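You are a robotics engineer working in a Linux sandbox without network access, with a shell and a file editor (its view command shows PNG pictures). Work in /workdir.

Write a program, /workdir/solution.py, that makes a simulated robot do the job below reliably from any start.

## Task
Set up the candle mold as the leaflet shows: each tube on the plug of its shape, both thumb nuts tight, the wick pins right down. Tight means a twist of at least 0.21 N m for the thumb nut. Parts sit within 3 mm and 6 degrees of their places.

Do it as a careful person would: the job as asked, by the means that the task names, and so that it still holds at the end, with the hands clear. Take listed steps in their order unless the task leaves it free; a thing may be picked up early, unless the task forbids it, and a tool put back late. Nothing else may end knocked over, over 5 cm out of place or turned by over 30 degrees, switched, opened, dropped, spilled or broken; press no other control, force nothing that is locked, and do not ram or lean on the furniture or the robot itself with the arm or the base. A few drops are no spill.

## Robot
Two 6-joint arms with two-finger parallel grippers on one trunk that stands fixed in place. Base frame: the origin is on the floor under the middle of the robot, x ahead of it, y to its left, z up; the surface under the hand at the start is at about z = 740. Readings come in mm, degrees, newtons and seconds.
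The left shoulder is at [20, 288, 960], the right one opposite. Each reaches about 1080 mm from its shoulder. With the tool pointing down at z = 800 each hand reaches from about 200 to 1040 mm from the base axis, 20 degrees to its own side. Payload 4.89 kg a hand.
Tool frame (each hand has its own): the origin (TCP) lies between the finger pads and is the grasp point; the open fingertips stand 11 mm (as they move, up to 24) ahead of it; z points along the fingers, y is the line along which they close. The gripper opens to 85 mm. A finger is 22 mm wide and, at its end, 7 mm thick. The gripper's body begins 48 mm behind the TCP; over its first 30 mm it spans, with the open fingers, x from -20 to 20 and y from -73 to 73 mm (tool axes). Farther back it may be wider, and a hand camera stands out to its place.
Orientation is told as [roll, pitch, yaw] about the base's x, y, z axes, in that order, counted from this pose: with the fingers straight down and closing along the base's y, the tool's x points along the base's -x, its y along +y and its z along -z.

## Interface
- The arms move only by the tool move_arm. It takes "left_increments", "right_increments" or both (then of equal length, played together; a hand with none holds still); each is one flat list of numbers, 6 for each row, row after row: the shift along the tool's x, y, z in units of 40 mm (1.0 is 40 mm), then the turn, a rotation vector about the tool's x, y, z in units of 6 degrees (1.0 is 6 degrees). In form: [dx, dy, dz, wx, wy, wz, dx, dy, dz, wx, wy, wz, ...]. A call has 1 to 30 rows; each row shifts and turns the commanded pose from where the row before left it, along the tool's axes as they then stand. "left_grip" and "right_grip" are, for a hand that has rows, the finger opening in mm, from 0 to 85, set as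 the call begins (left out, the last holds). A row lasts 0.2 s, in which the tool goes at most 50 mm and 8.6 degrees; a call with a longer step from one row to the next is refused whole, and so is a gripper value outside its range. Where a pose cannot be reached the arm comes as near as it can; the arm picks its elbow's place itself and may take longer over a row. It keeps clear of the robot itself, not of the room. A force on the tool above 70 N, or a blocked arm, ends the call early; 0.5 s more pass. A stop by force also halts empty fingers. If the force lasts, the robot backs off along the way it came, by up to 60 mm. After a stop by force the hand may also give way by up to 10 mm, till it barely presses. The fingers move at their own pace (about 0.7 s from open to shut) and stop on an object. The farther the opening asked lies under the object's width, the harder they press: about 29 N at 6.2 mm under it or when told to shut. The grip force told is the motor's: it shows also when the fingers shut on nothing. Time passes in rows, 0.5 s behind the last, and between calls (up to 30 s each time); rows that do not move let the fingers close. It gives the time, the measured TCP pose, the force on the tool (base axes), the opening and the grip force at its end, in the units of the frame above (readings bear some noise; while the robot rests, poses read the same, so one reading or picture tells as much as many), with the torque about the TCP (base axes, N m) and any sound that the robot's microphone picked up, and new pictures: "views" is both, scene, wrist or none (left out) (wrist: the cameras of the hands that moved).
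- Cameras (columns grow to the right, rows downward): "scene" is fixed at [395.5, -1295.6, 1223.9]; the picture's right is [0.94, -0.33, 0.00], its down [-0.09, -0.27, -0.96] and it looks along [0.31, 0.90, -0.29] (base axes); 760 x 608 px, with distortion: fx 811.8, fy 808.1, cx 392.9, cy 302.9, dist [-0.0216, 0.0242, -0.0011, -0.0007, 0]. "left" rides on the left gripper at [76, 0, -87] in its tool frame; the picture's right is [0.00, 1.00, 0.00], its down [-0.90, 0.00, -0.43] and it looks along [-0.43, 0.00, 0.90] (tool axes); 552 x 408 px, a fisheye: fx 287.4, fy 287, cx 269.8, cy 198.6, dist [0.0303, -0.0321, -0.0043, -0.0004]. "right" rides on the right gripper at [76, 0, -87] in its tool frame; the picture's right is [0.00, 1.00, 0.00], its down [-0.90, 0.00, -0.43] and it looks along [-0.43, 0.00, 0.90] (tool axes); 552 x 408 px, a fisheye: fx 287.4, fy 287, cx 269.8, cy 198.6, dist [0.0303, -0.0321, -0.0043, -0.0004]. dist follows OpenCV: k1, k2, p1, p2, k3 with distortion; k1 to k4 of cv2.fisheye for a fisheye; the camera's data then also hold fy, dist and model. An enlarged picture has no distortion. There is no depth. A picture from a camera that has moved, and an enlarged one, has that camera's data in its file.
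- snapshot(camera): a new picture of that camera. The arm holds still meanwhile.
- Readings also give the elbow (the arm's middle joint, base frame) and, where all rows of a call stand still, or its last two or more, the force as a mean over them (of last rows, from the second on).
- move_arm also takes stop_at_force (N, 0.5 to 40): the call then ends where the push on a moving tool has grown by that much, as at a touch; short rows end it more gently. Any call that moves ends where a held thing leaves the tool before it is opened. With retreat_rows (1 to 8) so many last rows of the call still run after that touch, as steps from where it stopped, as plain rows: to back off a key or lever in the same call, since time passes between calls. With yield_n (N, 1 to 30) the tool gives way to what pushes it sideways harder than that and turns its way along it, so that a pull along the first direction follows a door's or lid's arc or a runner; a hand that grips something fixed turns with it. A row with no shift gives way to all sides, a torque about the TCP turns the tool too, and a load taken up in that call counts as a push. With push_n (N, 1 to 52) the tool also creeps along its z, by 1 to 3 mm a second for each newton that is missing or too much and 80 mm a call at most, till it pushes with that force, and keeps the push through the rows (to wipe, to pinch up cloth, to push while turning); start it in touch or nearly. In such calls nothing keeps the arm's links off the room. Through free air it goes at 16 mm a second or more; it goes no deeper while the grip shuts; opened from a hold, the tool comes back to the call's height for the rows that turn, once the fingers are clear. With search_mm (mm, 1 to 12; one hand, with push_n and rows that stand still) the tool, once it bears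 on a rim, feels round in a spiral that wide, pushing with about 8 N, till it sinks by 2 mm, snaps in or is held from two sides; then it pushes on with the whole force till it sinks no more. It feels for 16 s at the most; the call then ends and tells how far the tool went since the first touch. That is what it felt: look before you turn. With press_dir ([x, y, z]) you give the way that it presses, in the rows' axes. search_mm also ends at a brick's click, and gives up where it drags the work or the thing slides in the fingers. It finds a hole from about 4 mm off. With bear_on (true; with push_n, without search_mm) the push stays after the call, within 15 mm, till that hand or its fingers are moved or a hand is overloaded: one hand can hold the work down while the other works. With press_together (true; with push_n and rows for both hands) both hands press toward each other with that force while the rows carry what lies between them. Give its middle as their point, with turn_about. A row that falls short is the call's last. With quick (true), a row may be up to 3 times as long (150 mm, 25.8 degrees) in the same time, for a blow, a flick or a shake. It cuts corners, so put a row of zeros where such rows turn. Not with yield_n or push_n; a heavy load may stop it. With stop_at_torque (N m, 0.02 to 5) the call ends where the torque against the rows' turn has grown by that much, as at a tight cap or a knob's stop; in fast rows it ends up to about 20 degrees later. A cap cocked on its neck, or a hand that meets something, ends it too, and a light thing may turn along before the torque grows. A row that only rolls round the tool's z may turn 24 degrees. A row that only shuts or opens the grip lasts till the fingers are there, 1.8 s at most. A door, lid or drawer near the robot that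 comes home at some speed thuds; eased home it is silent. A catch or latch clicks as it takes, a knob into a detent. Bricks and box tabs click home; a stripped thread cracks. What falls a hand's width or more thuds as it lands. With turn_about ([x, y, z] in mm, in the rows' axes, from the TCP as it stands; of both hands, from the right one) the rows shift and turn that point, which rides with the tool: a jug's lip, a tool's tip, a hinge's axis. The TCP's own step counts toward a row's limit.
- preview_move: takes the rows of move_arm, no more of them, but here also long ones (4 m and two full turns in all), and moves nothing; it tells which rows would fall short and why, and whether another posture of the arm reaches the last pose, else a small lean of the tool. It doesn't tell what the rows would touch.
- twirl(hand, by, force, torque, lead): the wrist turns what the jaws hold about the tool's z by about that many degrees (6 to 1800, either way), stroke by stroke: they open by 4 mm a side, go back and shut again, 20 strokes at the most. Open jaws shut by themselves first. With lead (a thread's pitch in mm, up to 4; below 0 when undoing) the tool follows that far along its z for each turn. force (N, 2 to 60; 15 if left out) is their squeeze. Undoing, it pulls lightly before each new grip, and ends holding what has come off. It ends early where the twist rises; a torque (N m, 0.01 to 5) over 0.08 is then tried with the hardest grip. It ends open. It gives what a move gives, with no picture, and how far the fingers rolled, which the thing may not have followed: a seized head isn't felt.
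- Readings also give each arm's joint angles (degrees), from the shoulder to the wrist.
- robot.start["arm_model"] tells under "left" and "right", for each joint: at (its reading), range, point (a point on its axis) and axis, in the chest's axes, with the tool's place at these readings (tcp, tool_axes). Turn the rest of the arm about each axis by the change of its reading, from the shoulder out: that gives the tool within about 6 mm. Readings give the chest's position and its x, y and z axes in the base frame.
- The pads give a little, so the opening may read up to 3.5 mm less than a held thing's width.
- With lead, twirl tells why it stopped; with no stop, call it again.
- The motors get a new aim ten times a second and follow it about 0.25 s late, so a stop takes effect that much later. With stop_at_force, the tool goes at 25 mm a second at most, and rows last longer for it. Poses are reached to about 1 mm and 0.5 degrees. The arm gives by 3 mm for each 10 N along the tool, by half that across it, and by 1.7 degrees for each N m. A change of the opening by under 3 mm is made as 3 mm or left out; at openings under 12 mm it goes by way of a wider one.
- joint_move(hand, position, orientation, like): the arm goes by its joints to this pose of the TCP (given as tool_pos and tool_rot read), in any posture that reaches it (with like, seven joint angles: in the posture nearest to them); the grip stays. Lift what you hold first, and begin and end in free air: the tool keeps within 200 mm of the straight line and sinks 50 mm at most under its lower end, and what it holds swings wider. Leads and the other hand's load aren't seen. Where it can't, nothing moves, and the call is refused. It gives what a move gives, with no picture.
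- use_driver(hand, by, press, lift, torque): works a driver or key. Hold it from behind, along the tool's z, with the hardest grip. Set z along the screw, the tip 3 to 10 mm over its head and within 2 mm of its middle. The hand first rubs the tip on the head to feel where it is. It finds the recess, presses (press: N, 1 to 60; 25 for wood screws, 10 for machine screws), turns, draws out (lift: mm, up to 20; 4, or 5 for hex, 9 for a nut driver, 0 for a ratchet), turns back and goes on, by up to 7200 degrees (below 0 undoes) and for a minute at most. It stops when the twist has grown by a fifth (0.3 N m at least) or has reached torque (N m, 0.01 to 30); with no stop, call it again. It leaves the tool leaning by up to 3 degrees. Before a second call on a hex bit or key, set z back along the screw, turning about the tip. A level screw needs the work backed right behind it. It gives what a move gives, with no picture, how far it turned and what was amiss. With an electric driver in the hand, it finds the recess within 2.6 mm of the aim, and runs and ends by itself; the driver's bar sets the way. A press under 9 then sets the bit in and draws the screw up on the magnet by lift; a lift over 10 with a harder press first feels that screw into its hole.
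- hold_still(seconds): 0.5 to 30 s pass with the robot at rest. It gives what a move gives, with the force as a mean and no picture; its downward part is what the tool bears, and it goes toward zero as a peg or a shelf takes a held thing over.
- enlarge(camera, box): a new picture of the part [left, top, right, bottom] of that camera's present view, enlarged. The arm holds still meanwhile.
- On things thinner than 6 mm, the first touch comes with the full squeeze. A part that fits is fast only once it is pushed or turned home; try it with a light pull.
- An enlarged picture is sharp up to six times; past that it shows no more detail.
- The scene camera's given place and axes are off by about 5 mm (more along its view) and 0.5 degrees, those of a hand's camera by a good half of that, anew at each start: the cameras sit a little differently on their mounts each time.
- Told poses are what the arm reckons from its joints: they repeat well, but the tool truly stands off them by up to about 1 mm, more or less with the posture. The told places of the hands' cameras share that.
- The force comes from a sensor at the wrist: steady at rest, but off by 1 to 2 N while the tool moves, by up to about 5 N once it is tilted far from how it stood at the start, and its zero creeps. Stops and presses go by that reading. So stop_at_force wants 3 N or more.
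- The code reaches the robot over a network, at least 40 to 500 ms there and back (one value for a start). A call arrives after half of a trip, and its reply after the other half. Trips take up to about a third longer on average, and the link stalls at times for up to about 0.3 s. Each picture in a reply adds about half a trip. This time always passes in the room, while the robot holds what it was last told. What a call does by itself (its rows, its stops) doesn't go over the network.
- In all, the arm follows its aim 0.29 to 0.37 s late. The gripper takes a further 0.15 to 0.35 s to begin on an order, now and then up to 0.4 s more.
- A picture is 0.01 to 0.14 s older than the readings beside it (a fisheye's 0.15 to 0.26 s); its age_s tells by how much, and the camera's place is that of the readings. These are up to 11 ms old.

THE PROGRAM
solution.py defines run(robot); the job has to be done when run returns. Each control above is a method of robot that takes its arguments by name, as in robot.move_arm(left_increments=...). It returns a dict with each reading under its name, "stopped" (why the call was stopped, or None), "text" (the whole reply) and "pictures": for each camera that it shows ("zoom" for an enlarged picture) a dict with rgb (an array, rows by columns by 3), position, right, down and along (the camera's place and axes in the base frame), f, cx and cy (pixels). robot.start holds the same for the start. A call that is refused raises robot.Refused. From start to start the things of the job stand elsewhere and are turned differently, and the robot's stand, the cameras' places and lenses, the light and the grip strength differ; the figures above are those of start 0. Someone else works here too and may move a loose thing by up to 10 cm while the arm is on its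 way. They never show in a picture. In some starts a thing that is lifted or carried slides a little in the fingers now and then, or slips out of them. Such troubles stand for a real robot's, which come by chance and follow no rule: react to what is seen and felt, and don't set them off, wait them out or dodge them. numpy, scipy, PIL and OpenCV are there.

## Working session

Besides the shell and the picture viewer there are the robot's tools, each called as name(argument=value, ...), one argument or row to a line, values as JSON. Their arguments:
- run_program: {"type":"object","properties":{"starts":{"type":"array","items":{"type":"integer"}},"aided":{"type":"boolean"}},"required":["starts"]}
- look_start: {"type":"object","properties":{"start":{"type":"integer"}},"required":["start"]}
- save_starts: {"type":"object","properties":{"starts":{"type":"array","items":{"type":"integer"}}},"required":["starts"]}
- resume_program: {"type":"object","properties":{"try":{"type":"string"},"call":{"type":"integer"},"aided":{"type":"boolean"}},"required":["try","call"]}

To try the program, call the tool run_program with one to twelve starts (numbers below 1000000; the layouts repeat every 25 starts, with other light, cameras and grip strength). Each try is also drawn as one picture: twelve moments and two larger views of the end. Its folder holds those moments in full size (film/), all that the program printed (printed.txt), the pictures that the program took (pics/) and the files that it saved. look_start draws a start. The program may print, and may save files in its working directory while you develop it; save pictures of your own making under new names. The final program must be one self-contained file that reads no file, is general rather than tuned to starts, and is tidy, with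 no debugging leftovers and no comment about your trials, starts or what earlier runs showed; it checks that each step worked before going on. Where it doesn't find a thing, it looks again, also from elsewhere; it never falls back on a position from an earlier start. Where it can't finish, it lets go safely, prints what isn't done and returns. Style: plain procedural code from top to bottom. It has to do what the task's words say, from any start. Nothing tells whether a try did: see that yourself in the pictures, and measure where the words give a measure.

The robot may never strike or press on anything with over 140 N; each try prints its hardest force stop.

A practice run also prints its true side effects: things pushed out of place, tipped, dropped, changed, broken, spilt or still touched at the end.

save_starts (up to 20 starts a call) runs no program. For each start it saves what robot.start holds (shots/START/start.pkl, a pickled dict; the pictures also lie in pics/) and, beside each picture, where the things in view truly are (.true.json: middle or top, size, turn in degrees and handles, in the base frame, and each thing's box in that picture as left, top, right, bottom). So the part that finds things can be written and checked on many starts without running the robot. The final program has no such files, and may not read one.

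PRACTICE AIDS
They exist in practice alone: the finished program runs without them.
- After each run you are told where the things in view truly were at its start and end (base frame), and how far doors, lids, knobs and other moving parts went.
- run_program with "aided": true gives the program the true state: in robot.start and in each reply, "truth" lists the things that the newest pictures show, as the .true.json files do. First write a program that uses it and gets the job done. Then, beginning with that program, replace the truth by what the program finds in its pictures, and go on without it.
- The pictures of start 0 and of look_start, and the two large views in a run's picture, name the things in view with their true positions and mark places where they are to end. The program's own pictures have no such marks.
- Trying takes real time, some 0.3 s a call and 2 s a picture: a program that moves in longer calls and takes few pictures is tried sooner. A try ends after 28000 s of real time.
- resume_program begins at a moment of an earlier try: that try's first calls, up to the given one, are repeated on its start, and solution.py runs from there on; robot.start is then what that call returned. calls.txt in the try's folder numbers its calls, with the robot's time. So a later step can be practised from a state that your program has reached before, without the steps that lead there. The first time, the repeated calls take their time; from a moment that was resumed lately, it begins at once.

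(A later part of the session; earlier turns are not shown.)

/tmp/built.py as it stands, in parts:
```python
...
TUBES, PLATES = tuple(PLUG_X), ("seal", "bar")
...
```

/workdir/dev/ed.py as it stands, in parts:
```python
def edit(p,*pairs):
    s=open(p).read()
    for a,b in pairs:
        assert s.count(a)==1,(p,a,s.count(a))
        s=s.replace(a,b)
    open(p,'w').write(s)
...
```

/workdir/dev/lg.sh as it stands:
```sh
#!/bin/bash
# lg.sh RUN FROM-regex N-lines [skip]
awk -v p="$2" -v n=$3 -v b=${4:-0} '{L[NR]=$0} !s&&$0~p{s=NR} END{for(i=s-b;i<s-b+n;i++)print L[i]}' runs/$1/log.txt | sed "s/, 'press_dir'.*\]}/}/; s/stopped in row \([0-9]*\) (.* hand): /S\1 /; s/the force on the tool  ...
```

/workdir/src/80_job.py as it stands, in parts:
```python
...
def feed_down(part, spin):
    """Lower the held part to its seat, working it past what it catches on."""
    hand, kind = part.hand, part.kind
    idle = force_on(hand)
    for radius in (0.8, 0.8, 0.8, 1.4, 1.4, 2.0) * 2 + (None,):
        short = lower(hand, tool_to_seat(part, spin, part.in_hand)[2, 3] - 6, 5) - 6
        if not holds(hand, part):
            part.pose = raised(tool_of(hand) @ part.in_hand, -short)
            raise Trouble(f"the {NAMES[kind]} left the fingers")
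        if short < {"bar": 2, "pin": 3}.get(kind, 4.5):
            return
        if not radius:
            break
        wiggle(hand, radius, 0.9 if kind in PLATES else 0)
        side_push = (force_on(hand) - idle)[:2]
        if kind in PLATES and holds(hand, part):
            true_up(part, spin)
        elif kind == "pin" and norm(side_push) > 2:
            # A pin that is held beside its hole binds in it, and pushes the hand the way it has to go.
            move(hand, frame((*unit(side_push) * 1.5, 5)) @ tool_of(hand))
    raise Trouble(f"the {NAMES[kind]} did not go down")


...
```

run_program(
  starts=[132,136,137,138,139,140,141,142,143,144,145,146],
)

```text
start 132: the program ran to its end; ended at 1036 s after 513 calls; force stops 0; side effects: none; picture: runs/060_start132/film.png
truly, at the start (base frame, mm): mold base middle [766.0, -48.0, 805.0], turned -103.0 degrees; mold seal middle [906.0, -396.0, 762.0], turned 6.0 degrees; round mold tube middle [900.0, 217.0, 777.0], turned 104.0 degrees; hexagonal mold tube middle [803.0, 156.0, 777.0], turned 87.0 degrees; square mold tube middle [952.0, 78.0, 777.0], turned 122.0 degrees; clamp bar middle [878.0, -597.0, 746.0], turned 131.0 degrees; wick pin middle [905.0, -205.0, 802.0], turned -74.0 degrees; wick pin middle [916.0, -255.0, 802.0], turned -74.0 degrees; wick pin middle [931.0, -302.0, 802.0], turned -74.0 degrees; thumb nut middle [666.0, -278.0, 748.0], turned -67.0 degrees; thumb nut middle [783.0, -315.0, 748.0], turned 96.0 degrees
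truly, at the end (base frame, mm): mold base middle [766.0, -48.0, 805.0], turned -103.0 degrees; mold seal middle [766.0, -48.0, 764.0], turned 77.0 degrees; round mold tube middle [751.0, -116.0, 801.0], turned 46.0 degrees; hexagonal mold tube middle [765.0, -47.0, 801.0], turned 17.0 degrees; square mold tube middle [781.0, 20.0, 801.0], turned 77.0 degrees; clamp bar middle [766.0, -47.0, 845.0], turned -103.0 degrees; wick pin middle [783.0, 20.0, 814.0], turned -58.0 degrees; wick pin middle [766.0, -48.0, 814.0], turned -58.0 degrees; wick pin middle [750.0, -116.0, 814.0], turned -58.0 degrees; thumb nut middle [738.0, -170.0, 859.0], turned 124.0 degrees; thumb nut middle [794.0, 74.0, 859.0], turned 65.0 degrees
t203 hexagonal tube is not where it was s | t414 thumb nut did not come up | lay nut | lay nut | The mold is set up.

start 136: the program ran to its end; ended at 876 s after 442 calls; force stops 0; side effects: none; picture: runs/060_start136/film.png
truly, at the start (base frame, mm): mold base middle [674.0, -89.0, 805.0], turned 20.0 degrees; mold seal middle [894.0, -363.0, 762.0], turned 5.0 degrees; round mold tube middle [911.0, 262.0, 777.0], turned 100.0 degrees; hexagonal mold tube middle [876.0, 101.0, 777.0], turned -162.0 degrees; square mold tube middle [838.0, 191.0, 777.0], turned -84.0 degrees; clamp bar middle [876.0, -551.0, 746.0], turned -160.0 degrees; wick pin middle [888.0, -113.0, 802.0], turned -91.0 degrees; wick pin middle [885.0, -164.0, 802.0], turned -91.0 degrees; wick pin middle [886.0, -213.0, 802.0], turned -91.0 degrees; thumb nut middle [753.0, -276.0, 748.0], turned -121.0 degrees; thumb nut middle [863.0, -280.0, 748.0], turned 108.0 degrees; pin block middle [887.0, -165.0, 758.0], turned -91.0 degrees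; parts rest middle [897.0, -395.0, 747.0], turned 5.0 degrees
truly, at the end (base frame, mm): mold base middle [674.0, -90.0, 805.0], turned 20.0 degrees; mold seal middle [674.0, -90.0, 764.0], turned 20.0 degrees; round mold tube middle [608.0, -114.0, 801.0], turned 75.0 degrees; hexagonal mold tube middle [675.0, -90.0, 801.0], turned -100.0 degrees; square mold tube middle [740.0, -66.0, 801.0], turned -69.0 degrees; clamp bar middle [674.0, -89.0, 845.0], turned -160.0 degrees; wick pin middle [675.0, -89.0, 814.0], turned -100.0 degrees; wick pin middle [740.0, -65.0, 814.0], turned -85.0 degrees; wick pin middle [608.0, -113.0, 814.0], turned -71.0 degrees; thumb nut middle [557.0, -133.0, 859.0], turned -100.0 degrees; thumb nut middle [791.0, -46.0, 859.0], turned 126.0 degrees
The mold is set up.

start 137: the program ran to its end; ended at 878 s after 465 calls; force stops 0; side effects: none; picture: runs/060_start137/film.png
truly, at the start (base frame, mm): mold base middle [668.0, -108.0, 805.0], turned -145.0 degrees; mold seal middle [924.0, -373.0, 762.0], turned 7.0 degrees; round mold tube middle [833.0, 258.0, 777.0], turned -163.0 degrees; hexagonal mold tube middle [728.0, 137.0, 777.0], turned -64.0 degrees; square mold tube middle [861.0, 27.0, 777.0], turned 89.0 degrees; clamp bar middle [814.0, -556.0, 746.0], turned 172.0 degrees; wick pin middle [914.0, -91.0, 802.0], turned -81.0 degrees; wick pin middle [920.0, -142.0, 802.0], turned -81.0 degrees; wick pin middle [930.0, -190.0, 802.0], turned -81.0 degrees; thumb nut middle [727.0, -279.0, 748.0], turned 25.0 degrees; thumb nut middle [880.0, -264.0, 748.0], turned -73.0 degrees; parts rest middle [865.0, -402.0, 747.0], turned 1.0 degrees
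truly, at the end (base frame, mm): mold base middle [668.0, -108.0, 805.0], turned -145.0 degrees; mold seal middle [668.0, -108.0, 764.0], turned 35.0 degrees; round mold tube middle [611.0, -148.0, 801.0], turned -173.0 degrees; hexagonal mold tube middle [668.0, -107.0, 801.0], turned -85.0 degrees; square mold tube middle [726.0, -68.0, 801.0], turned 125.0 degrees; clamp bar middle [668.0, -108.0, 845.0], turned -145.0 degrees; wick pin middle [668.0, -108.0, 814.0], turned -76.0 degrees; wick pin middle [726.0, -68.0, 814.0], turned -76.0 degrees; wick pin middle [611.0, -148.0, 814.0], turned -60.0 degrees; thumb nut middle [565.0, -179.0, 859.0], turned 33.0 degrees; thumb nut middle [771.0, -36.0, 859.0], turned -128.0 degrees
t320 fingers did not close on clamp bar | t329 clamp bar is not where it was seen | The mold is set up.

start 138: the program ran to its end; ended at 918 s after 459 calls; force stops 0; side effects: none; picture: runs/060_start138/film.png
truly, at the start (base frame, mm): mold base middle [684.0, -67.0, 805.0], turned 149.0 degrees; mold seal middle [860.0, -371.0, 762.0], turned -171.0 degrees; round mold tube middle [738.0, 217.0, 777.0], turned 179.0 degrees; hexagonal mold tube middle [850.0, 124.0, 777.0], turned 0.0 degrees; square mold tube middle [896.0, 230.0, 777.0], turned -78.0 degrees; clamp bar middle [810.0, -520.0, 746.0], turned 2.0 degrees; wick pin middle [969.0, -174.0, 802.0], turned -113.0 degrees; wick pin middle [946.0, -220.0, 802.0], turned -113.0 degrees; wick pin middle [929.0, -265.0, 802.0], turned -113.0 degrees; thumb nut middle [653.0, -246.0, 748.0], turned 32.0 degrees; thumb nut middle [784.0, -266.0, 748.0], turned -179.0 degrees; parts rest middle [874.0, -400.0, 747.0], turned 1.0 degrees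; pin block middle [948.0, -221.0, 758.0], turned -113.0 degrees
truly, at the end (base frame, mm): mold base middle [684.0, -67.0, 805.0], turned 149.0 degrees; mold seal middle [683.0, -67.0, 764.0], turned 149.0 degrees; round mold tube middle [744.0, -103.0, 801.0], turned 179.0 degrees; hexagonal mold tube middle [684.0, -67.0, 801.0], turned -31.0 degrees; square mold tube middle [623.0, -31.0, 801.0], turned -121.0 degrees; clamp bar middle [684.0, -67.0, 845.0], turned -31.0 degrees; wick pin middle [744.0, -104.0, 814.0], turned -116.0 degrees; wick pin middle [684.0, -67.0, 814.0], turned -98.0 degrees; wick pin middle [624.0, -31.0, 814.0], turned -98.0 degrees; thumb nut middle [577.0, -3.0, 859.0], turned 105.0 degrees; thumb nut middle [791.0, -131.0, 859.0], turned 99.0 degrees
t191 round tube did not come up | The mold is set up.

start 139: the program ran to its end; ended at 953 s after 483 calls; force stops 0; side effects: none; picture: runs/060_start139/film.png
truly, at the start (base frame, mm): mold base middle [681.0, 103.0, 805.0], turned 90.0 degrees; mold seal middle [702.0, -156.0, 748.0], turned -167.0 degrees; round mold tube middle [901.0, 249.0, 777.0], turned -131.0 degrees; hexagonal mold tube middle [814.0, 152.0, 777.0], turned 65.0 degrees; square mold tube middle [948.0, 135.0, 777.0], turned -165.0 degrees; clamp bar middle [782.0, -386.0, 760.0], turned 167.0 degrees; wick pin middle [913.0, -124.0, 802.0], turned -87.0 degrees; wick pin middle [913.0, -175.0, 802.0], turned -87.0 degrees; wick pin middle [918.0, -224.0, 802.0], turned -87.0 degrees; thumb nut middle [769.0, -249.0, 748.0], turned -91.0 degrees; thumb nut middle [833.0, -246.0, 748.0], turned -97.0 degrees; parts rest middle [813.0, -371.0, 747.0], turned 18.0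 degrees; pin block middle [915.0, -175.0, 758.0], turned -87.0 degrees
truly, at the end (base frame, mm): mold base middle [681.0, 103.0, 805.0], turned 90.0 degrees; mold seal middle [681.0, 102.0, 764.0], turned -90.0 degrees; round mold tube middle [681.0, 173.0, 801.0], turned -177.0 degrees; hexagonal mold tube middle [681.0, 103.0, 801.0], turned -30.0 degrees; square mold tube middle [681.0, 32.0, 801.0], turned 90.0 degrees; clamp bar middle [681.0, 102.0, 845.0], turned -90.0 degrees; wick pin middle [681.0, 102.0, 814.0], turned -72.0 degrees; wick pin middle [682.0, 31.0, 814.0], turned -57.0 degrees; wick pin middle [681.0, 172.0, 814.0], turned -45.0 degrees; thumb nut middle [681.0, 228.0, 859.0], turned -46.0 degrees; thumb nut middle [681.0, -22.0, 859.0], turned -179.0 degrees
t409 fingers did not close on thumb nut | t418 thumb nut is not where it was seen | The mold is set up.

start 140: the program ran to its end; ended at 972 s after 510 calls; force stops 0; side effects: none; picture: runs/060_start140/film.png
truly, at the start (base frame, mm): mold base middle [799.0, -15.0, 805.0], turned -6.0 degrees; mold seal middle [924.0, -380.0, 762.0], turned -6.0 degrees; round mold tube middle [805.0, 234.0, 777.0], turned -96.0 degrees; hexagonal mold tube middle [724.0, 149.0, 777.0], turned -71.0 degrees; square mold tube middle [884.0, 127.0, 777.0], turned -166.0 degrees; clamp bar middle [812.0, -493.0, 746.0], turned 14.0 degrees; wick pin middle [931.0, -160.0, 802.0], turned -109.0 degrees; wick pin middle [913.0, -208.0, 802.0], turned -109.0 degrees; wick pin middle [899.0, -255.0, 802.0], turned -109.0 degrees; thumb nut middle [706.0, -197.0, 748.0], turned 143.0 degrees; thumb nut middle [785.0, -168.0, 748.0], turned 6.0 degrees; pin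 block middle [914.0, -209.0, 758.0], turned -109.0 degrees; parts rest middle [873.0, -403.0, 747.0], turned 2.0 degrees
truly, at the end (base frame, mm): mold base middle [799.0, -16.0, 805.0], turned -6.0 degrees; mold seal middle [799.0, -16.0, 764.0], turned -6.0 degrees; round mold tube middle [729.0, -9.0, 801.0], turned -116.0 degrees; hexagonal mold tube middle [799.0, -16.0, 801.0], turned -66.0 degrees; square mold tube middle [868.0, -23.0, 801.0], turned 174.0 degrees; clamp bar middle [799.0, -16.0, 845.0], turned -6.0 degrees; wick pin middle [799.0, -17.0, 814.0], turned -100.0 degrees; wick pin middle [868.0, -23.0, 814.0], turned -85.0 degrees; wick pin middle [729.0, -9.0, 814.0], turned -85.0 degrees; thumb nut middle [675.0, -3.0, 859.0], turned 161.0 degrees; thumb nut middle [923.0, -29.0, 859.0], turned -63.0 degrees
The mold is set up.

start 141: the program ran to its end; ended at 805 s after 414 calls; force stops 0; side effects: none; picture: runs/060_start141/film.png
truly, at the start (base frame, mm): mold base middle [696.0, -73.0, 805.0], turned 179.0 degrees; mold seal middle [738.0, -226.0, 748.0], turned 167.0 degrees; round mold tube middle [922.0, 229.0, 777.0], turned 20.0 degrees; hexagonal mold tube middle [801.0, 134.0, 777.0], turned 151.0 degrees; square mold tube middle [937.0, 123.0, 777.0], turned -169.0 degrees; clamp bar middle [858.0, -537.0, 760.0], turned 13.0 degrees; wick pin middle [927.0, -215.0, 802.0], turned -75.0 degrees; wick pin middle [938.0, -265.0, 802.0], turned -75.0 degrees; wick pin middle [953.0, -312.0, 802.0], turned -75.0 degrees; thumb nut middle [716.0, -319.0, 748.0], turned 100.0 degrees; thumb nut middle [814.0, -325.0, 748.0], turned 101.0 degrees; pin block middle [940.0, -265.0, 758.0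], turned -75.0 degrees; parts rest middle [848.0, -494.0, 747.0], turned 13.0 degrees
truly, at the end (base frame, mm): mold base middle [696.0, -74.0, 805.0], turned 179.0 degrees; mold seal middle [696.0, -73.0, 764.0], turned 179.0 degrees; round mold tube middle [767.0, -75.0, 801.0], turned -11.0 degrees; hexagonal mold tube middle [697.0, -74.0, 801.0], turned 179.0 degrees; square mold tube middle [627.0, -72.0, 801.0], turned 179.0 degrees; clamp bar middle [696.0, -74.0, 845.0], turned -1.0 degrees; wick pin middle [766.0, -75.0, 814.0], turned -61.0 degrees; wick pin middle [696.0, -74.0, 814.0], turned -61.0 degrees; wick pin middle [626.0, -73.0, 814.0], turned -61.0 degrees; thumb nut middle [571.0, -71.0, 859.0], turned 131.0 degrees; thumb nut middle [821.0, -76.0, 859.0], turned 30.0 degrees
The mold is set up.

start 142: the program ran to its end; ended at 1419 s after 598 calls; force stops 0; side effects: none; picture: runs/060_start142/film.png
truly, at the start (base frame, mm): mold base middle [686.0, -100.0, 805.0], turned -64.0 degrees; mold seal middle [854.0, -398.0, 762.0], turned 5.0 degrees; round mold tube middle [851.0, 268.0, 777.0], turned -88.0 degrees; hexagonal mold tube middle [911.0, 119.0, 777.0], turned -65.0 degrees; square mold tube middle [873.0, 7.0, 777.0], turned -13.0 degrees; clamp bar middle [839.0, -526.0, 754.0], turned -150.0 degrees; wick pin middle [940.0, -155.0, 802.0], turned -91.0 degrees; wick pin middle [937.0, -206.0, 802.0], turned -91.0 degrees; wick pin middle [937.0, -255.0, 802.0], turned -91.0 degrees; thumb nut middle [742.0, -306.0, 748.0], turned 114.0 degrees; thumb nut middle [821.0, -295.0, 748.0], turned -127.0 degrees; parts rest middle [857.0, -430.0, 747.0], turned 5.0 degrees; pin block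 middle [938.0, -206.0, 758.0], turned -91.0 degrees
truly, at the end (base frame, mm): mold base middle [688.0, -100.0, 805.0], turned -63.0 degrees; mold seal middle [688.0, -99.0, 764.0], turned -63.0 degrees; round mold tube middle [657.0, -37.0, 801.0], turned -122.0 degrees; hexagonal mold tube middle [688.0, -99.0, 801.0], turned -123.0 degrees; square mold tube middle [720.0, -161.0, 801.0], turned -63.0 degrees; clamp bar middle [688.0, -99.0, 845.0], turned 117.0 degrees; wick pin middle [688.0, -99.0, 814.0], turned -94.0 degrees; wick pin middle [721.0, -162.0, 814.0], turned -79.0 degrees; wick pin middle [657.0, -36.0, 814.0], turned -93.0 degrees; thumb nut middle [631.0, 12.0, 859.0], turned -149.0 degrees; thumb nut middle [744.0, -211.0, 859.0], turned 148.0 degrees
t392 square tube did not come up | t480 fingers did not close on square tube | t500 square tube is not where it was seen | t586 square tube did not come up | t723 clamp bar did not come up | The mold is set up.

start 143: the program ran to its end; ended at 906 s after 482 calls; force stops 0; side effects: none; picture: runs/060_start143/film.png
truly, at the start (base frame, mm): mold base middle [687.0, -103.0, 805.0], turned -165.0 degrees; mold seal middle [672.0, -373.0, 757.0], turned 17.0 degrees; round mold tube middle [768.0, 210.0, 777.0], turned 5.0 degrees; hexagonal mold tube middle [687.0, 72.0, 777.0], turned 131.0 degrees; square mold tube middle [797.0, 83.0, 777.0], turned 20.0 degrees; clamp bar middle [787.0, -504.0, 746.0], turned -180.0 degrees; wick pin middle [905.0, -170.0, 802.0], turned -88.0 degrees; wick pin middle [904.0, -221.0, 802.0], turned -88.0 degrees; wick pin middle [908.0, -270.0, 802.0], turned -88.0 degrees; thumb nut middle [745.0, -301.0,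 748.0], turned -87.0 degrees; thumb nut middle [790.0, -248.0, 748.0], turned -63.0 degrees
truly, at the end (base frame, mm): mold base middle [687.0, -103.0, 805.0], turned -165.0 degrees; mold seal middle [687.0, -102.0, 764.0], turned 15.0 degrees; round mold tube middle [619.0, -120.0, 801.0], turned -12.0 degrees; hexagonal mold tube middle [687.0, -102.0, 801.0], turned 135.0 degrees; square mold tube middle [755.0, -84.0, 801.0], turned 15.0 degrees; clamp bar middle [687.0, -102.0, 845.0], turned -165.0 degrees; wick pin middle [755.0, -84.0, 814.0], turned -88.0 degrees; wick pin middle [686.0, -102.0, 814.0], turned -73.0 degrees; wick pin middle [620.0, -121.0, 814.0], turned -73.0 degrees; thumb nut middle [808.0, -70.0, 859.0], turned -152.0 degrees; thumb nut middle [566.0, -135.0, 859.0], turned -78.0 degrees
t167 round tube is not where it was seen | The mold is set up.

start 144: the program ran to its end; ended at 841 s after 419 calls; force stops 0; side effects: none; picture: runs/060_start144/film.png
truly, at the start (base frame, mm): mold base middle [642.0, -23.0, 805.0], turned -96.0 degrees; mold seal middle [774.0, -335.0, 762.0], turned -173.0 degrees; round mold tube middle [860.0, 265.0, 777.0], turned -124.0 degrees; hexagonal mold tube middle [764.0, 209.0, 777.0], turned 105.0 degrees; square mold tube middle [868.0, 176.0, 777.0], turned 63.0 degrees; clamp bar middle [759.0, -417.0, 760.0], turned 8.0 degrees; wick pin middle [789.0, 7.0, 802.0], turned -83.0 degrees; wick pin middle [793.0, -44.0, 802.0], turned -83.0 degrees; wick pin middle [801.0, -92.0, 802.0], turned -83.0 degrees; thumb nut middle [636.0, -214.0, 748.0], turned -109.0 degrees; thumb nut middle [791.0, -208.0, 748.0], turned -65.0 degrees; pin block middle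 [794.0, -44.0, 758.0], turned -83.0 degrees; parts rest middle [779.0, -396.0, 747.0], turned 4.0 degrees
truly, at the end (base frame, mm): mold base middle [642.0, -23.0, 805.0], turned -96.0 degrees; mold seal middle [642.0, -23.0, 764.0], turned -96.0 degrees; round mold tube middle [650.0, 46.0, 801.0], turned -145.0 degrees; hexagonal mold tube middle [642.0, -23.0, 801.0], turned 24.0 degrees; square mold tube middle [636.0, -92.0, 801.0], turned -6.0 degrees; clamp bar middle [643.0, -22.0, 845.0], turned 84.0 degrees; wick pin middle [634.0, -92.0, 814.0], turned -104.0 degrees; wick pin middle [650.0, 47.0, 814.0], turned -60.0 degrees; wick pin middle [642.0, -22.0, 814.0], turned -75.0 degrees; thumb nut middle [630.0, -147.0, 859.0], turned -82.0 degrees; thumb nut middle [655.0, 101.0, 859.0], turned -128.0 degrees
The mold is set up.

start 145: the program ran to its end; ended at 993 s after 477 calls; force stops 0; side effects: none; picture: runs/060_start145/film.png
truly, at the start (base frame, mm): mold base middle [770.0, -127.0, 805.0], turned -78.0 degrees; mold seal middle [819.0, -432.0, 760.0], turned -175.0 degrees; round mold tube middle [700.0, 231.0, 777.0], turned 30.0 degrees; hexagonal mold tube middle [676.0, 75.0, 777.0], turned 11.0 degrees; square mold tube middle [829.0, 112.0, 777.0], turned 138.0 degrees; clamp bar middle [942.0, -525.0, 760.0], turned 4.0 degrees; wick pin middle [925.0, -226.0, 802.0], turned -90.0 degrees; wick pin middle [922.0, -277.0, 802.0], turned -90.0 degrees; wick pin middle [924.0, -326.0, 802.0], turned -90.0 degrees; thumb nut middle [794.0, -390.0, 748.0], turned -159.0 degrees; thumb nut middle [706.0, -342.0, 748.0], turned -111.0 degrees
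truly, at the end (base frame, mm): mold base middle [770.0, -127.0, 805.0], turned -78.0 degrees; mold seal middle [771.0, -127.0, 764.0], turned 102.0 degrees; round mold tube middle [785.0, -195.0, 801.0], turned -33.0 degrees; hexagonal mold tube middle [771.0, -127.0, 801.0], turned -78.0 degrees; square mold tube middle [756.0, -59.0, 801.0], turned 102.0 degrees; clamp bar middle [770.0, -128.0, 845.0], turned -78.0 degrees; wick pin middle [785.0, -196.0, 814.0], turned -94.0 degrees; wick pin middle [771.0, -127.0, 814.0], turned -78.0 degrees; wick pin middle [755.0, -60.0, 814.0], turned -63.0 degrees; thumb nut middle [744.0, -5.0, 859.0], turned -66.0 degrees; thumb nut middle [797.0, -250.0, 859.0], turned 143.0 degrees
t377 square tube did not go down | t416 clamp bar is not where it was seen | The mold is set up.

start 146: the program ran to its end; ended at 1012 s after 480 calls; force stops 0; side effects: none; picture: runs/060_start146/film.png
truly, at the start (base frame, mm): mold base middle [664.0, -44.0, 805.0], turned -151.0 degrees; mold seal middle [941.0, -280.0, 762.0], turned -9.0 degrees; round mold tube middle [892.0, 312.0, 777.0], turned 47.0 degrees; hexagonal mold tube middle [712.0, 161.0, 777.0], turned -54.0 degrees; square mold tube middle [840.0, 167.0, 777.0], turned -99.0 degrees; clamp bar middle [753.0, -458.0, 746.0], turned -43.0 degrees; wick pin middle [874.0, -14.0, 802.0], turned -87.0 degrees; wick pin middle [875.0, -66.0, 802.0], turned -87.0 degrees; wick pin middle [879.0, -114.0, 802.0], turned -87.0 degrees; thumb nut middle [641.0, -212.0, 748.0], turned 7.0 degrees; thumb nut middle [857.0, -180.0, 748.0], turned -164.0 degrees; mold leaflet middle [1074.0, 202.0, 873.0], turned -88.0 degrees
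truly, at the end (base frame, mm): mold base middle [663.0, -43.0, 805.0], turned -151.0 degrees; mold seal middle [663.0, -43.0, 764.0], turned 29.0 degrees; round mold tube middle [602.0, -77.0, 801.0], turned 14.0 degrees; hexagonal mold tube middle [663.0, -43.0, 801.0], turned -31.0 degrees; square mold tube middle [725.0, -10.0, 801.0], turned -62.0 degrees; clamp bar middle [664.0, -43.0, 845.0], turned 28.0 degrees; wick pin middle [601.0, -77.0, 814.0], turned -104.0 degrees; wick pin middle [663.0, -43.0, 814.0], turned -74.0 degrees; wick pin middle [725.0, -10.0, 814.0], turned -76.0 degrees; thumb nut middle [553.0, -103.0, 859.0], turned 21.0 degrees; thumb nut middle [773.0, 16.0, 859.0], turned -143.0 degrees
t192 round tube is not where it was seen | The mold is set up.
```

```bash
cd /workdir && dev/lg.sh 060_start142 'TROUBLE' 50 6 | cut -c1-165; echo; dev/lg.sh 060_start145 'TROUBLE' 42 32 | cut -c1-150 | awk 'NR<12 || NR>28'
```

```text
 fit#275 hex pics[42] share 0.89 [689.53 -99.53 764.19 0.04 -0.2 -3.45] d [0.28 0.26 0.49 -0.02 -0.12 -0.33]
== mark 146 round t=371 real=509
square grip 2.2 left 50.0 [874.36 7.26 807.51 179.96 8.04 167.1 ]
 fit#277 square pics[43] share 0.91 [874.61 6.08 740.2 0.1 -0.11 -13.13] d [-0.55 -1.14 -0.07 0.06 -0.07 -0.24]
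 t386 left {'left_grip': 0.0} [873.5, 7.0, 808.0] F [0.8, -0.2, 0.9] M [0.07, 0.18, 0.03] gap 50.1 38.6 
 t392 left {'saf': 6} [874.0, 6.7, 927.3] F [0.8, 0.0, 0.5] M [0.02, 0.15, 0.01] gap 33.9 1.4 S15 the held thing left the tool; the commanded pose is now the measure
 TROUBLE t392 n154 the square tube did not come up
 t395 left {'left_grip': 12.0} [874.0, 6.7, 927.3] F [0.3, 0.1, 0.4] M [-0.01, 0.07, 0.0] gap 12.0 0.0 
== mark 157 round t=397 real=535
 found square:table bar:table nut:table nut:table pin:table pin:table pin:table
square grip 4.2 right 50.0 [877.82 8.56 807.89 -179.9 8.08 -104.05]
 fit#479 square pics[50, 51] share 0.83 [877.86 8.39 740.52 0.12 -0.13 -13.79] d [-0.04 -1.28 -0.12 0.04 -0.03 0.27]
 t478 right {'saf': 5} [877.3, 7.3, 827.8] F [-0.7, 0.3, 1.5] M [0.02, -0.07, -0.03] gap 62.4 0.5 S3 
 t480 right {'right_grip': 62.0} [877.3, 7.3, 827.9] F [-1.3, -0.2, 1.2] M [0.02, -0.11, -0.02] gap 62.4 0.6 
 TROUBLE t480 n181 the fingers did not close on the square tube
== mark 183 round t=484 real=632
square grip 27.2 left 50.0 [876.69 8.53 807.76 179.88 8.13 166.19]
 fit#482 square pics[52, 53] share 0.06 [877.14 9.18 740.49 0.11 -0.15 -11.48] d [-0.89 0.6 -0.03 0. -0.01 2.31]
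 TROUBLE t500 n189 the square tube is not where it was seen
== mark 191 round t=503 real=648
 found square:table bar:table nut:table nut:table pin:table pin:table pin:table
square grip 25.2 left 50.0 [813.71 5.41 806.09 179.99 0. 169.05]
 fit#704 square pics[60, 61] share 0.89 [812.89 4.58 740.89 0.12 -0.13 -11.44] d [-0.65 -0.98 1. 0.1 -0.13 -0.49]
 t581 left {'left_grip': 0.0} [812.0, 4.9, 807.4] F [0.5, 0.2, 2.9] M [0.01, 0.11, 0.02] gap 50.1 38.3 
 t586 left {'saf': 6} [811.8, 4.7, 876.1] F [0.4, 0.3, -0.1] M [-0.06, 0.06, 0.01] gap 0.0 20.5 S8 the held thing left the tool; the commanded pose is now the measur
 TROUBLE t586 n215 the square tube did not come up
 t589 left {'left_grip': 12.0} [811.7, 4.8, 876.0] F [0.3, 0.2, -0.5] M [-0.05, 0.04, 0.01] gap 12.0 0.1 
== mark 218 round t=590 real=744
 found square:table bar:table nut:table nut:table pin:table pin:table pin:table
square grip 25.2 left 50.0 [821.77 23.07 806.08 179.98 0.05 163.78]
 fit#912 square pics[68, 69] share 0.87 [821. 22.66 740.55 -0.13 -0.15 73.68] d [-0.62 0.69 0.67 -0.08 -0.13 -0.1 ]
 t666 left {'left_grip': 0.0} [820.0, 22.7, 807.3] F [0.5, 0.4, -0.1] M [-0.06, 0.1, 0.04] gap 50.1 38.6 
 fit#914 square pics[70] share 0.77 [821.24 22.55 898.94 -0.14 -0.23 73.43] d [-0.93 -0.28 -0.25 -0.04 0.17 -0.07]
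 in hand [-0.28 -0.93 66.45 179.96 -0.17 90.07] gap 50.1 38.7
 fit#916 base pics[71] share 0.87 [689.51 -99.78 740.13 0.09 0.04 -63.08] d [0.39 0.31 0.13 0.09 0.04 0.08]
 fit#918 square pics[72] share 0.82 [722.27 -160.98 804.56 0.19 -0.15 27.03] d [1.35 0.19 -0.69 0.12 -0.13 -0. ]
 in hand [-0.09 0.42 67.15 -179.91 -0.05 90.07] gap 50.1 38.7
 hover [69.72 -0.17 40.18 0.14 -0.07 90.11]
 t692 left {'saf': 5} [720.4, -162.0, 831.2] F [-0.7, 0.4, 1.0] M [-0.07, -0.03, 0.04] gap 50.1 38.4 S3 
 touch [69.42 0.19 23.98 0.14 -0.17 90.11]
 t694 left {'left_grip': 62.0} [720.4, -162.1, 831.1] F [-0.1, 0.3, 0.2] M [-0.05, 0.0, 0.03] gap 62.1 0.2 
 fit#920 square pics[73] share 0.78 [721.18 -161.69 764.25 -0.04 -0.14 27.02] d [0.26 0.48 0.18 -0.09 -0.05 0.1 ]
== mark 255 bar t=696 real=879
bar grip 3.4 right 24.0 [837.95 -526.25 772.53 -178.17 3.22 -149.87]
 fit#922 bar pics[74] share 0.84 [838.35 -526.9 747.5 -1.82 -3.15 30.11] d [-1.38 0.03 1.38 0.01 0.07 -0.01]
 t719 right {'right_grip': 0.0} [837.0, -526.8, 773.6] F [-0.9, 0.5, -0.1] M [-0.06, -0.13, 0.0] gap 24.0 38.7 
 t723 right {'saf': 6} [836.8, -526.7, 830.7] F [-1.0, 0.8, -0.2] M [-0.12, -0.13, 0.0] gap 0.0 28.5 S7 the held thing left the tool; the commanded pose is now the m
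 TROUBLE t723 n264 the clamp bar did not come up
 t725 right {'right_grip': 12.0} [836.8, -526.7, 831.1] F [-0.7, 0.6, -0.2] M [-0.09, -0.1, 0.0] gap 12.0 0.0 
== mark 267 bar t=729 real=915

 t268 left {'left_grip': 0.0} [829.4, 110.7, 806.7] F [0.9, 0.0, 0.7] M [0.03, 0.13, 0.0] gap 50.0 35.0 
 fit#254 square pics[33] share 0.78 [829.8 110.38 898.56 -0.13 -0.11 47.87] d [0.03 -0.39 -0.35 -0.03 -0.11 -0.03]
 in hand [-0.39 0.03 66.55 179.97 0.11 90.03] gap 50.0 34.7
 fit#256 base pics[34] share 0.94 [770.57 -129.28 739.92 0.03 -0.04 -77.61] d [1.48 0.27 -0.08 0.03 -0.04 0.05]
 fit#258 square pics[35] share 0.82 [755.83 -59.58 805.41 -0.13 0.19 12.46] d [0.86 0.62 0.16 0.1 -0. -0. ]
 in hand [0.23 0.89 66.39 -179.93 0.11 90.04] gap 50.0 34.6
 hover [-70.36 -0.21 40.14 -0.08 0.22 90.07]
 t293 left {'saf': 5} [754.6, -60.8, 836.4] F [0.6, -0.1, 0.5] M [0.07, 0.1, 0.0] gap 50.0 34.4 S3 
 t299 left {'push_n': 4} [754.7, -60.8, 836.3] F [0.4, -0.7, 2.7] M [0.26, -0.02, 0.0] gap 50.0 34.6 
 t300 left {'saf': 5} [754.7, -60.9, 836.2] F [0.9, -0.8, 1.3] M [0.19, 0.02, -0.01] gap 50.0 34.8 S2 
 t306 left {'push_n': 4} [754.8, -61.0, 836.1] F [0.7, -0.6, 3.1] M [0.16, 0.1, 0.01] gap 50.0 35.1 
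 t369 left {'push_n': 4} [755.2, -60.8, 836.2] F [2.0, -1.6, 2.1] M [-0.01, 0.05, -0.02] gap 50.0 34.2 
 t370 left {'saf': 5} [755.1, -60.9, 836.2] F [0.6, -0.5, 1.7] M [0.04, 0.05, -0.02] gap 50.0 34.9 S2 
 t376 left {'push_n': 4} [754.8, -60.8, 836.2] F [1.7, -1.4, 2.3] M [-0.04, 0.03, -0.02] gap 50.0 34.7 
 t377 left {'saf': 5} [754.9, -60.9, 836.2] F [1.1, -0.6, 1.2] M [0.04, 0.02, -0.04] gap 50.0 34.4 S2 
 TROUBLE t377 n153 the square tube did not go down
== mark 156 round t=385 real=542
 fit#260 base pics[36] share 0.93 [770.38 -129.26 739.73 0.02 -0.08 -77.64] d [-0.07 -0.17 -0.27 0.02 -0.08 -0.03]
 fit#262 square pics[37] share 0.84 [755.72 -60.74 799.53 0.01 0.12 12.36] d [0.18 0.08 -4.98 -0.07 -0.07 -0. ]
 in hand [0.32 1.08 71.37 -179.99 0.18 90.04] gap 50.0 34.6
 hover [-69.72 0.29 39.59 0.08 0.14 90. ]
 t398 left {'saf': 5} [755.0, -61.1, 836.0] F [0.7, 0.8, 1.0] M [0.0, 0.14, -0.01] gap 50.0 34.2 S3 
 touch [-70.15 0.4 24.99 0.08 0.04 90. ]
 t399 left {'left_grip': 62.0} [755.0, -61.1, 836.0] F [1.2, 0.1, 0.5] M [0.0, 0.19, 0.0] gap 62.0 0.0 
 fit#265 square pics[38] share 0.85 [755.65 -60.69 764.75 -0.12 -0.02 12.24] d [0.3 0.1 1.1 -0.05 0.01 -0.11]
```

```bash
cd /workdir && python3 - <<'EOF'
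import sys;sys.path.insert(0,'dev')
from ed import *
edit('src/80_job.py',('''(0.8, 0.8, 0.8, 1.4, 1.4, 2.0) * 2 + (None,):''','''(0.8, 0.8, 0.8, 1.4, 1.4, 2.0) * (2 if kind in (*PLATES, "pin") else 1) + (None,):'''))
EOF
python3 dev/build.py dev/dbg.py dev/inject.py dev/e1.py
```

```text
(no output)
```

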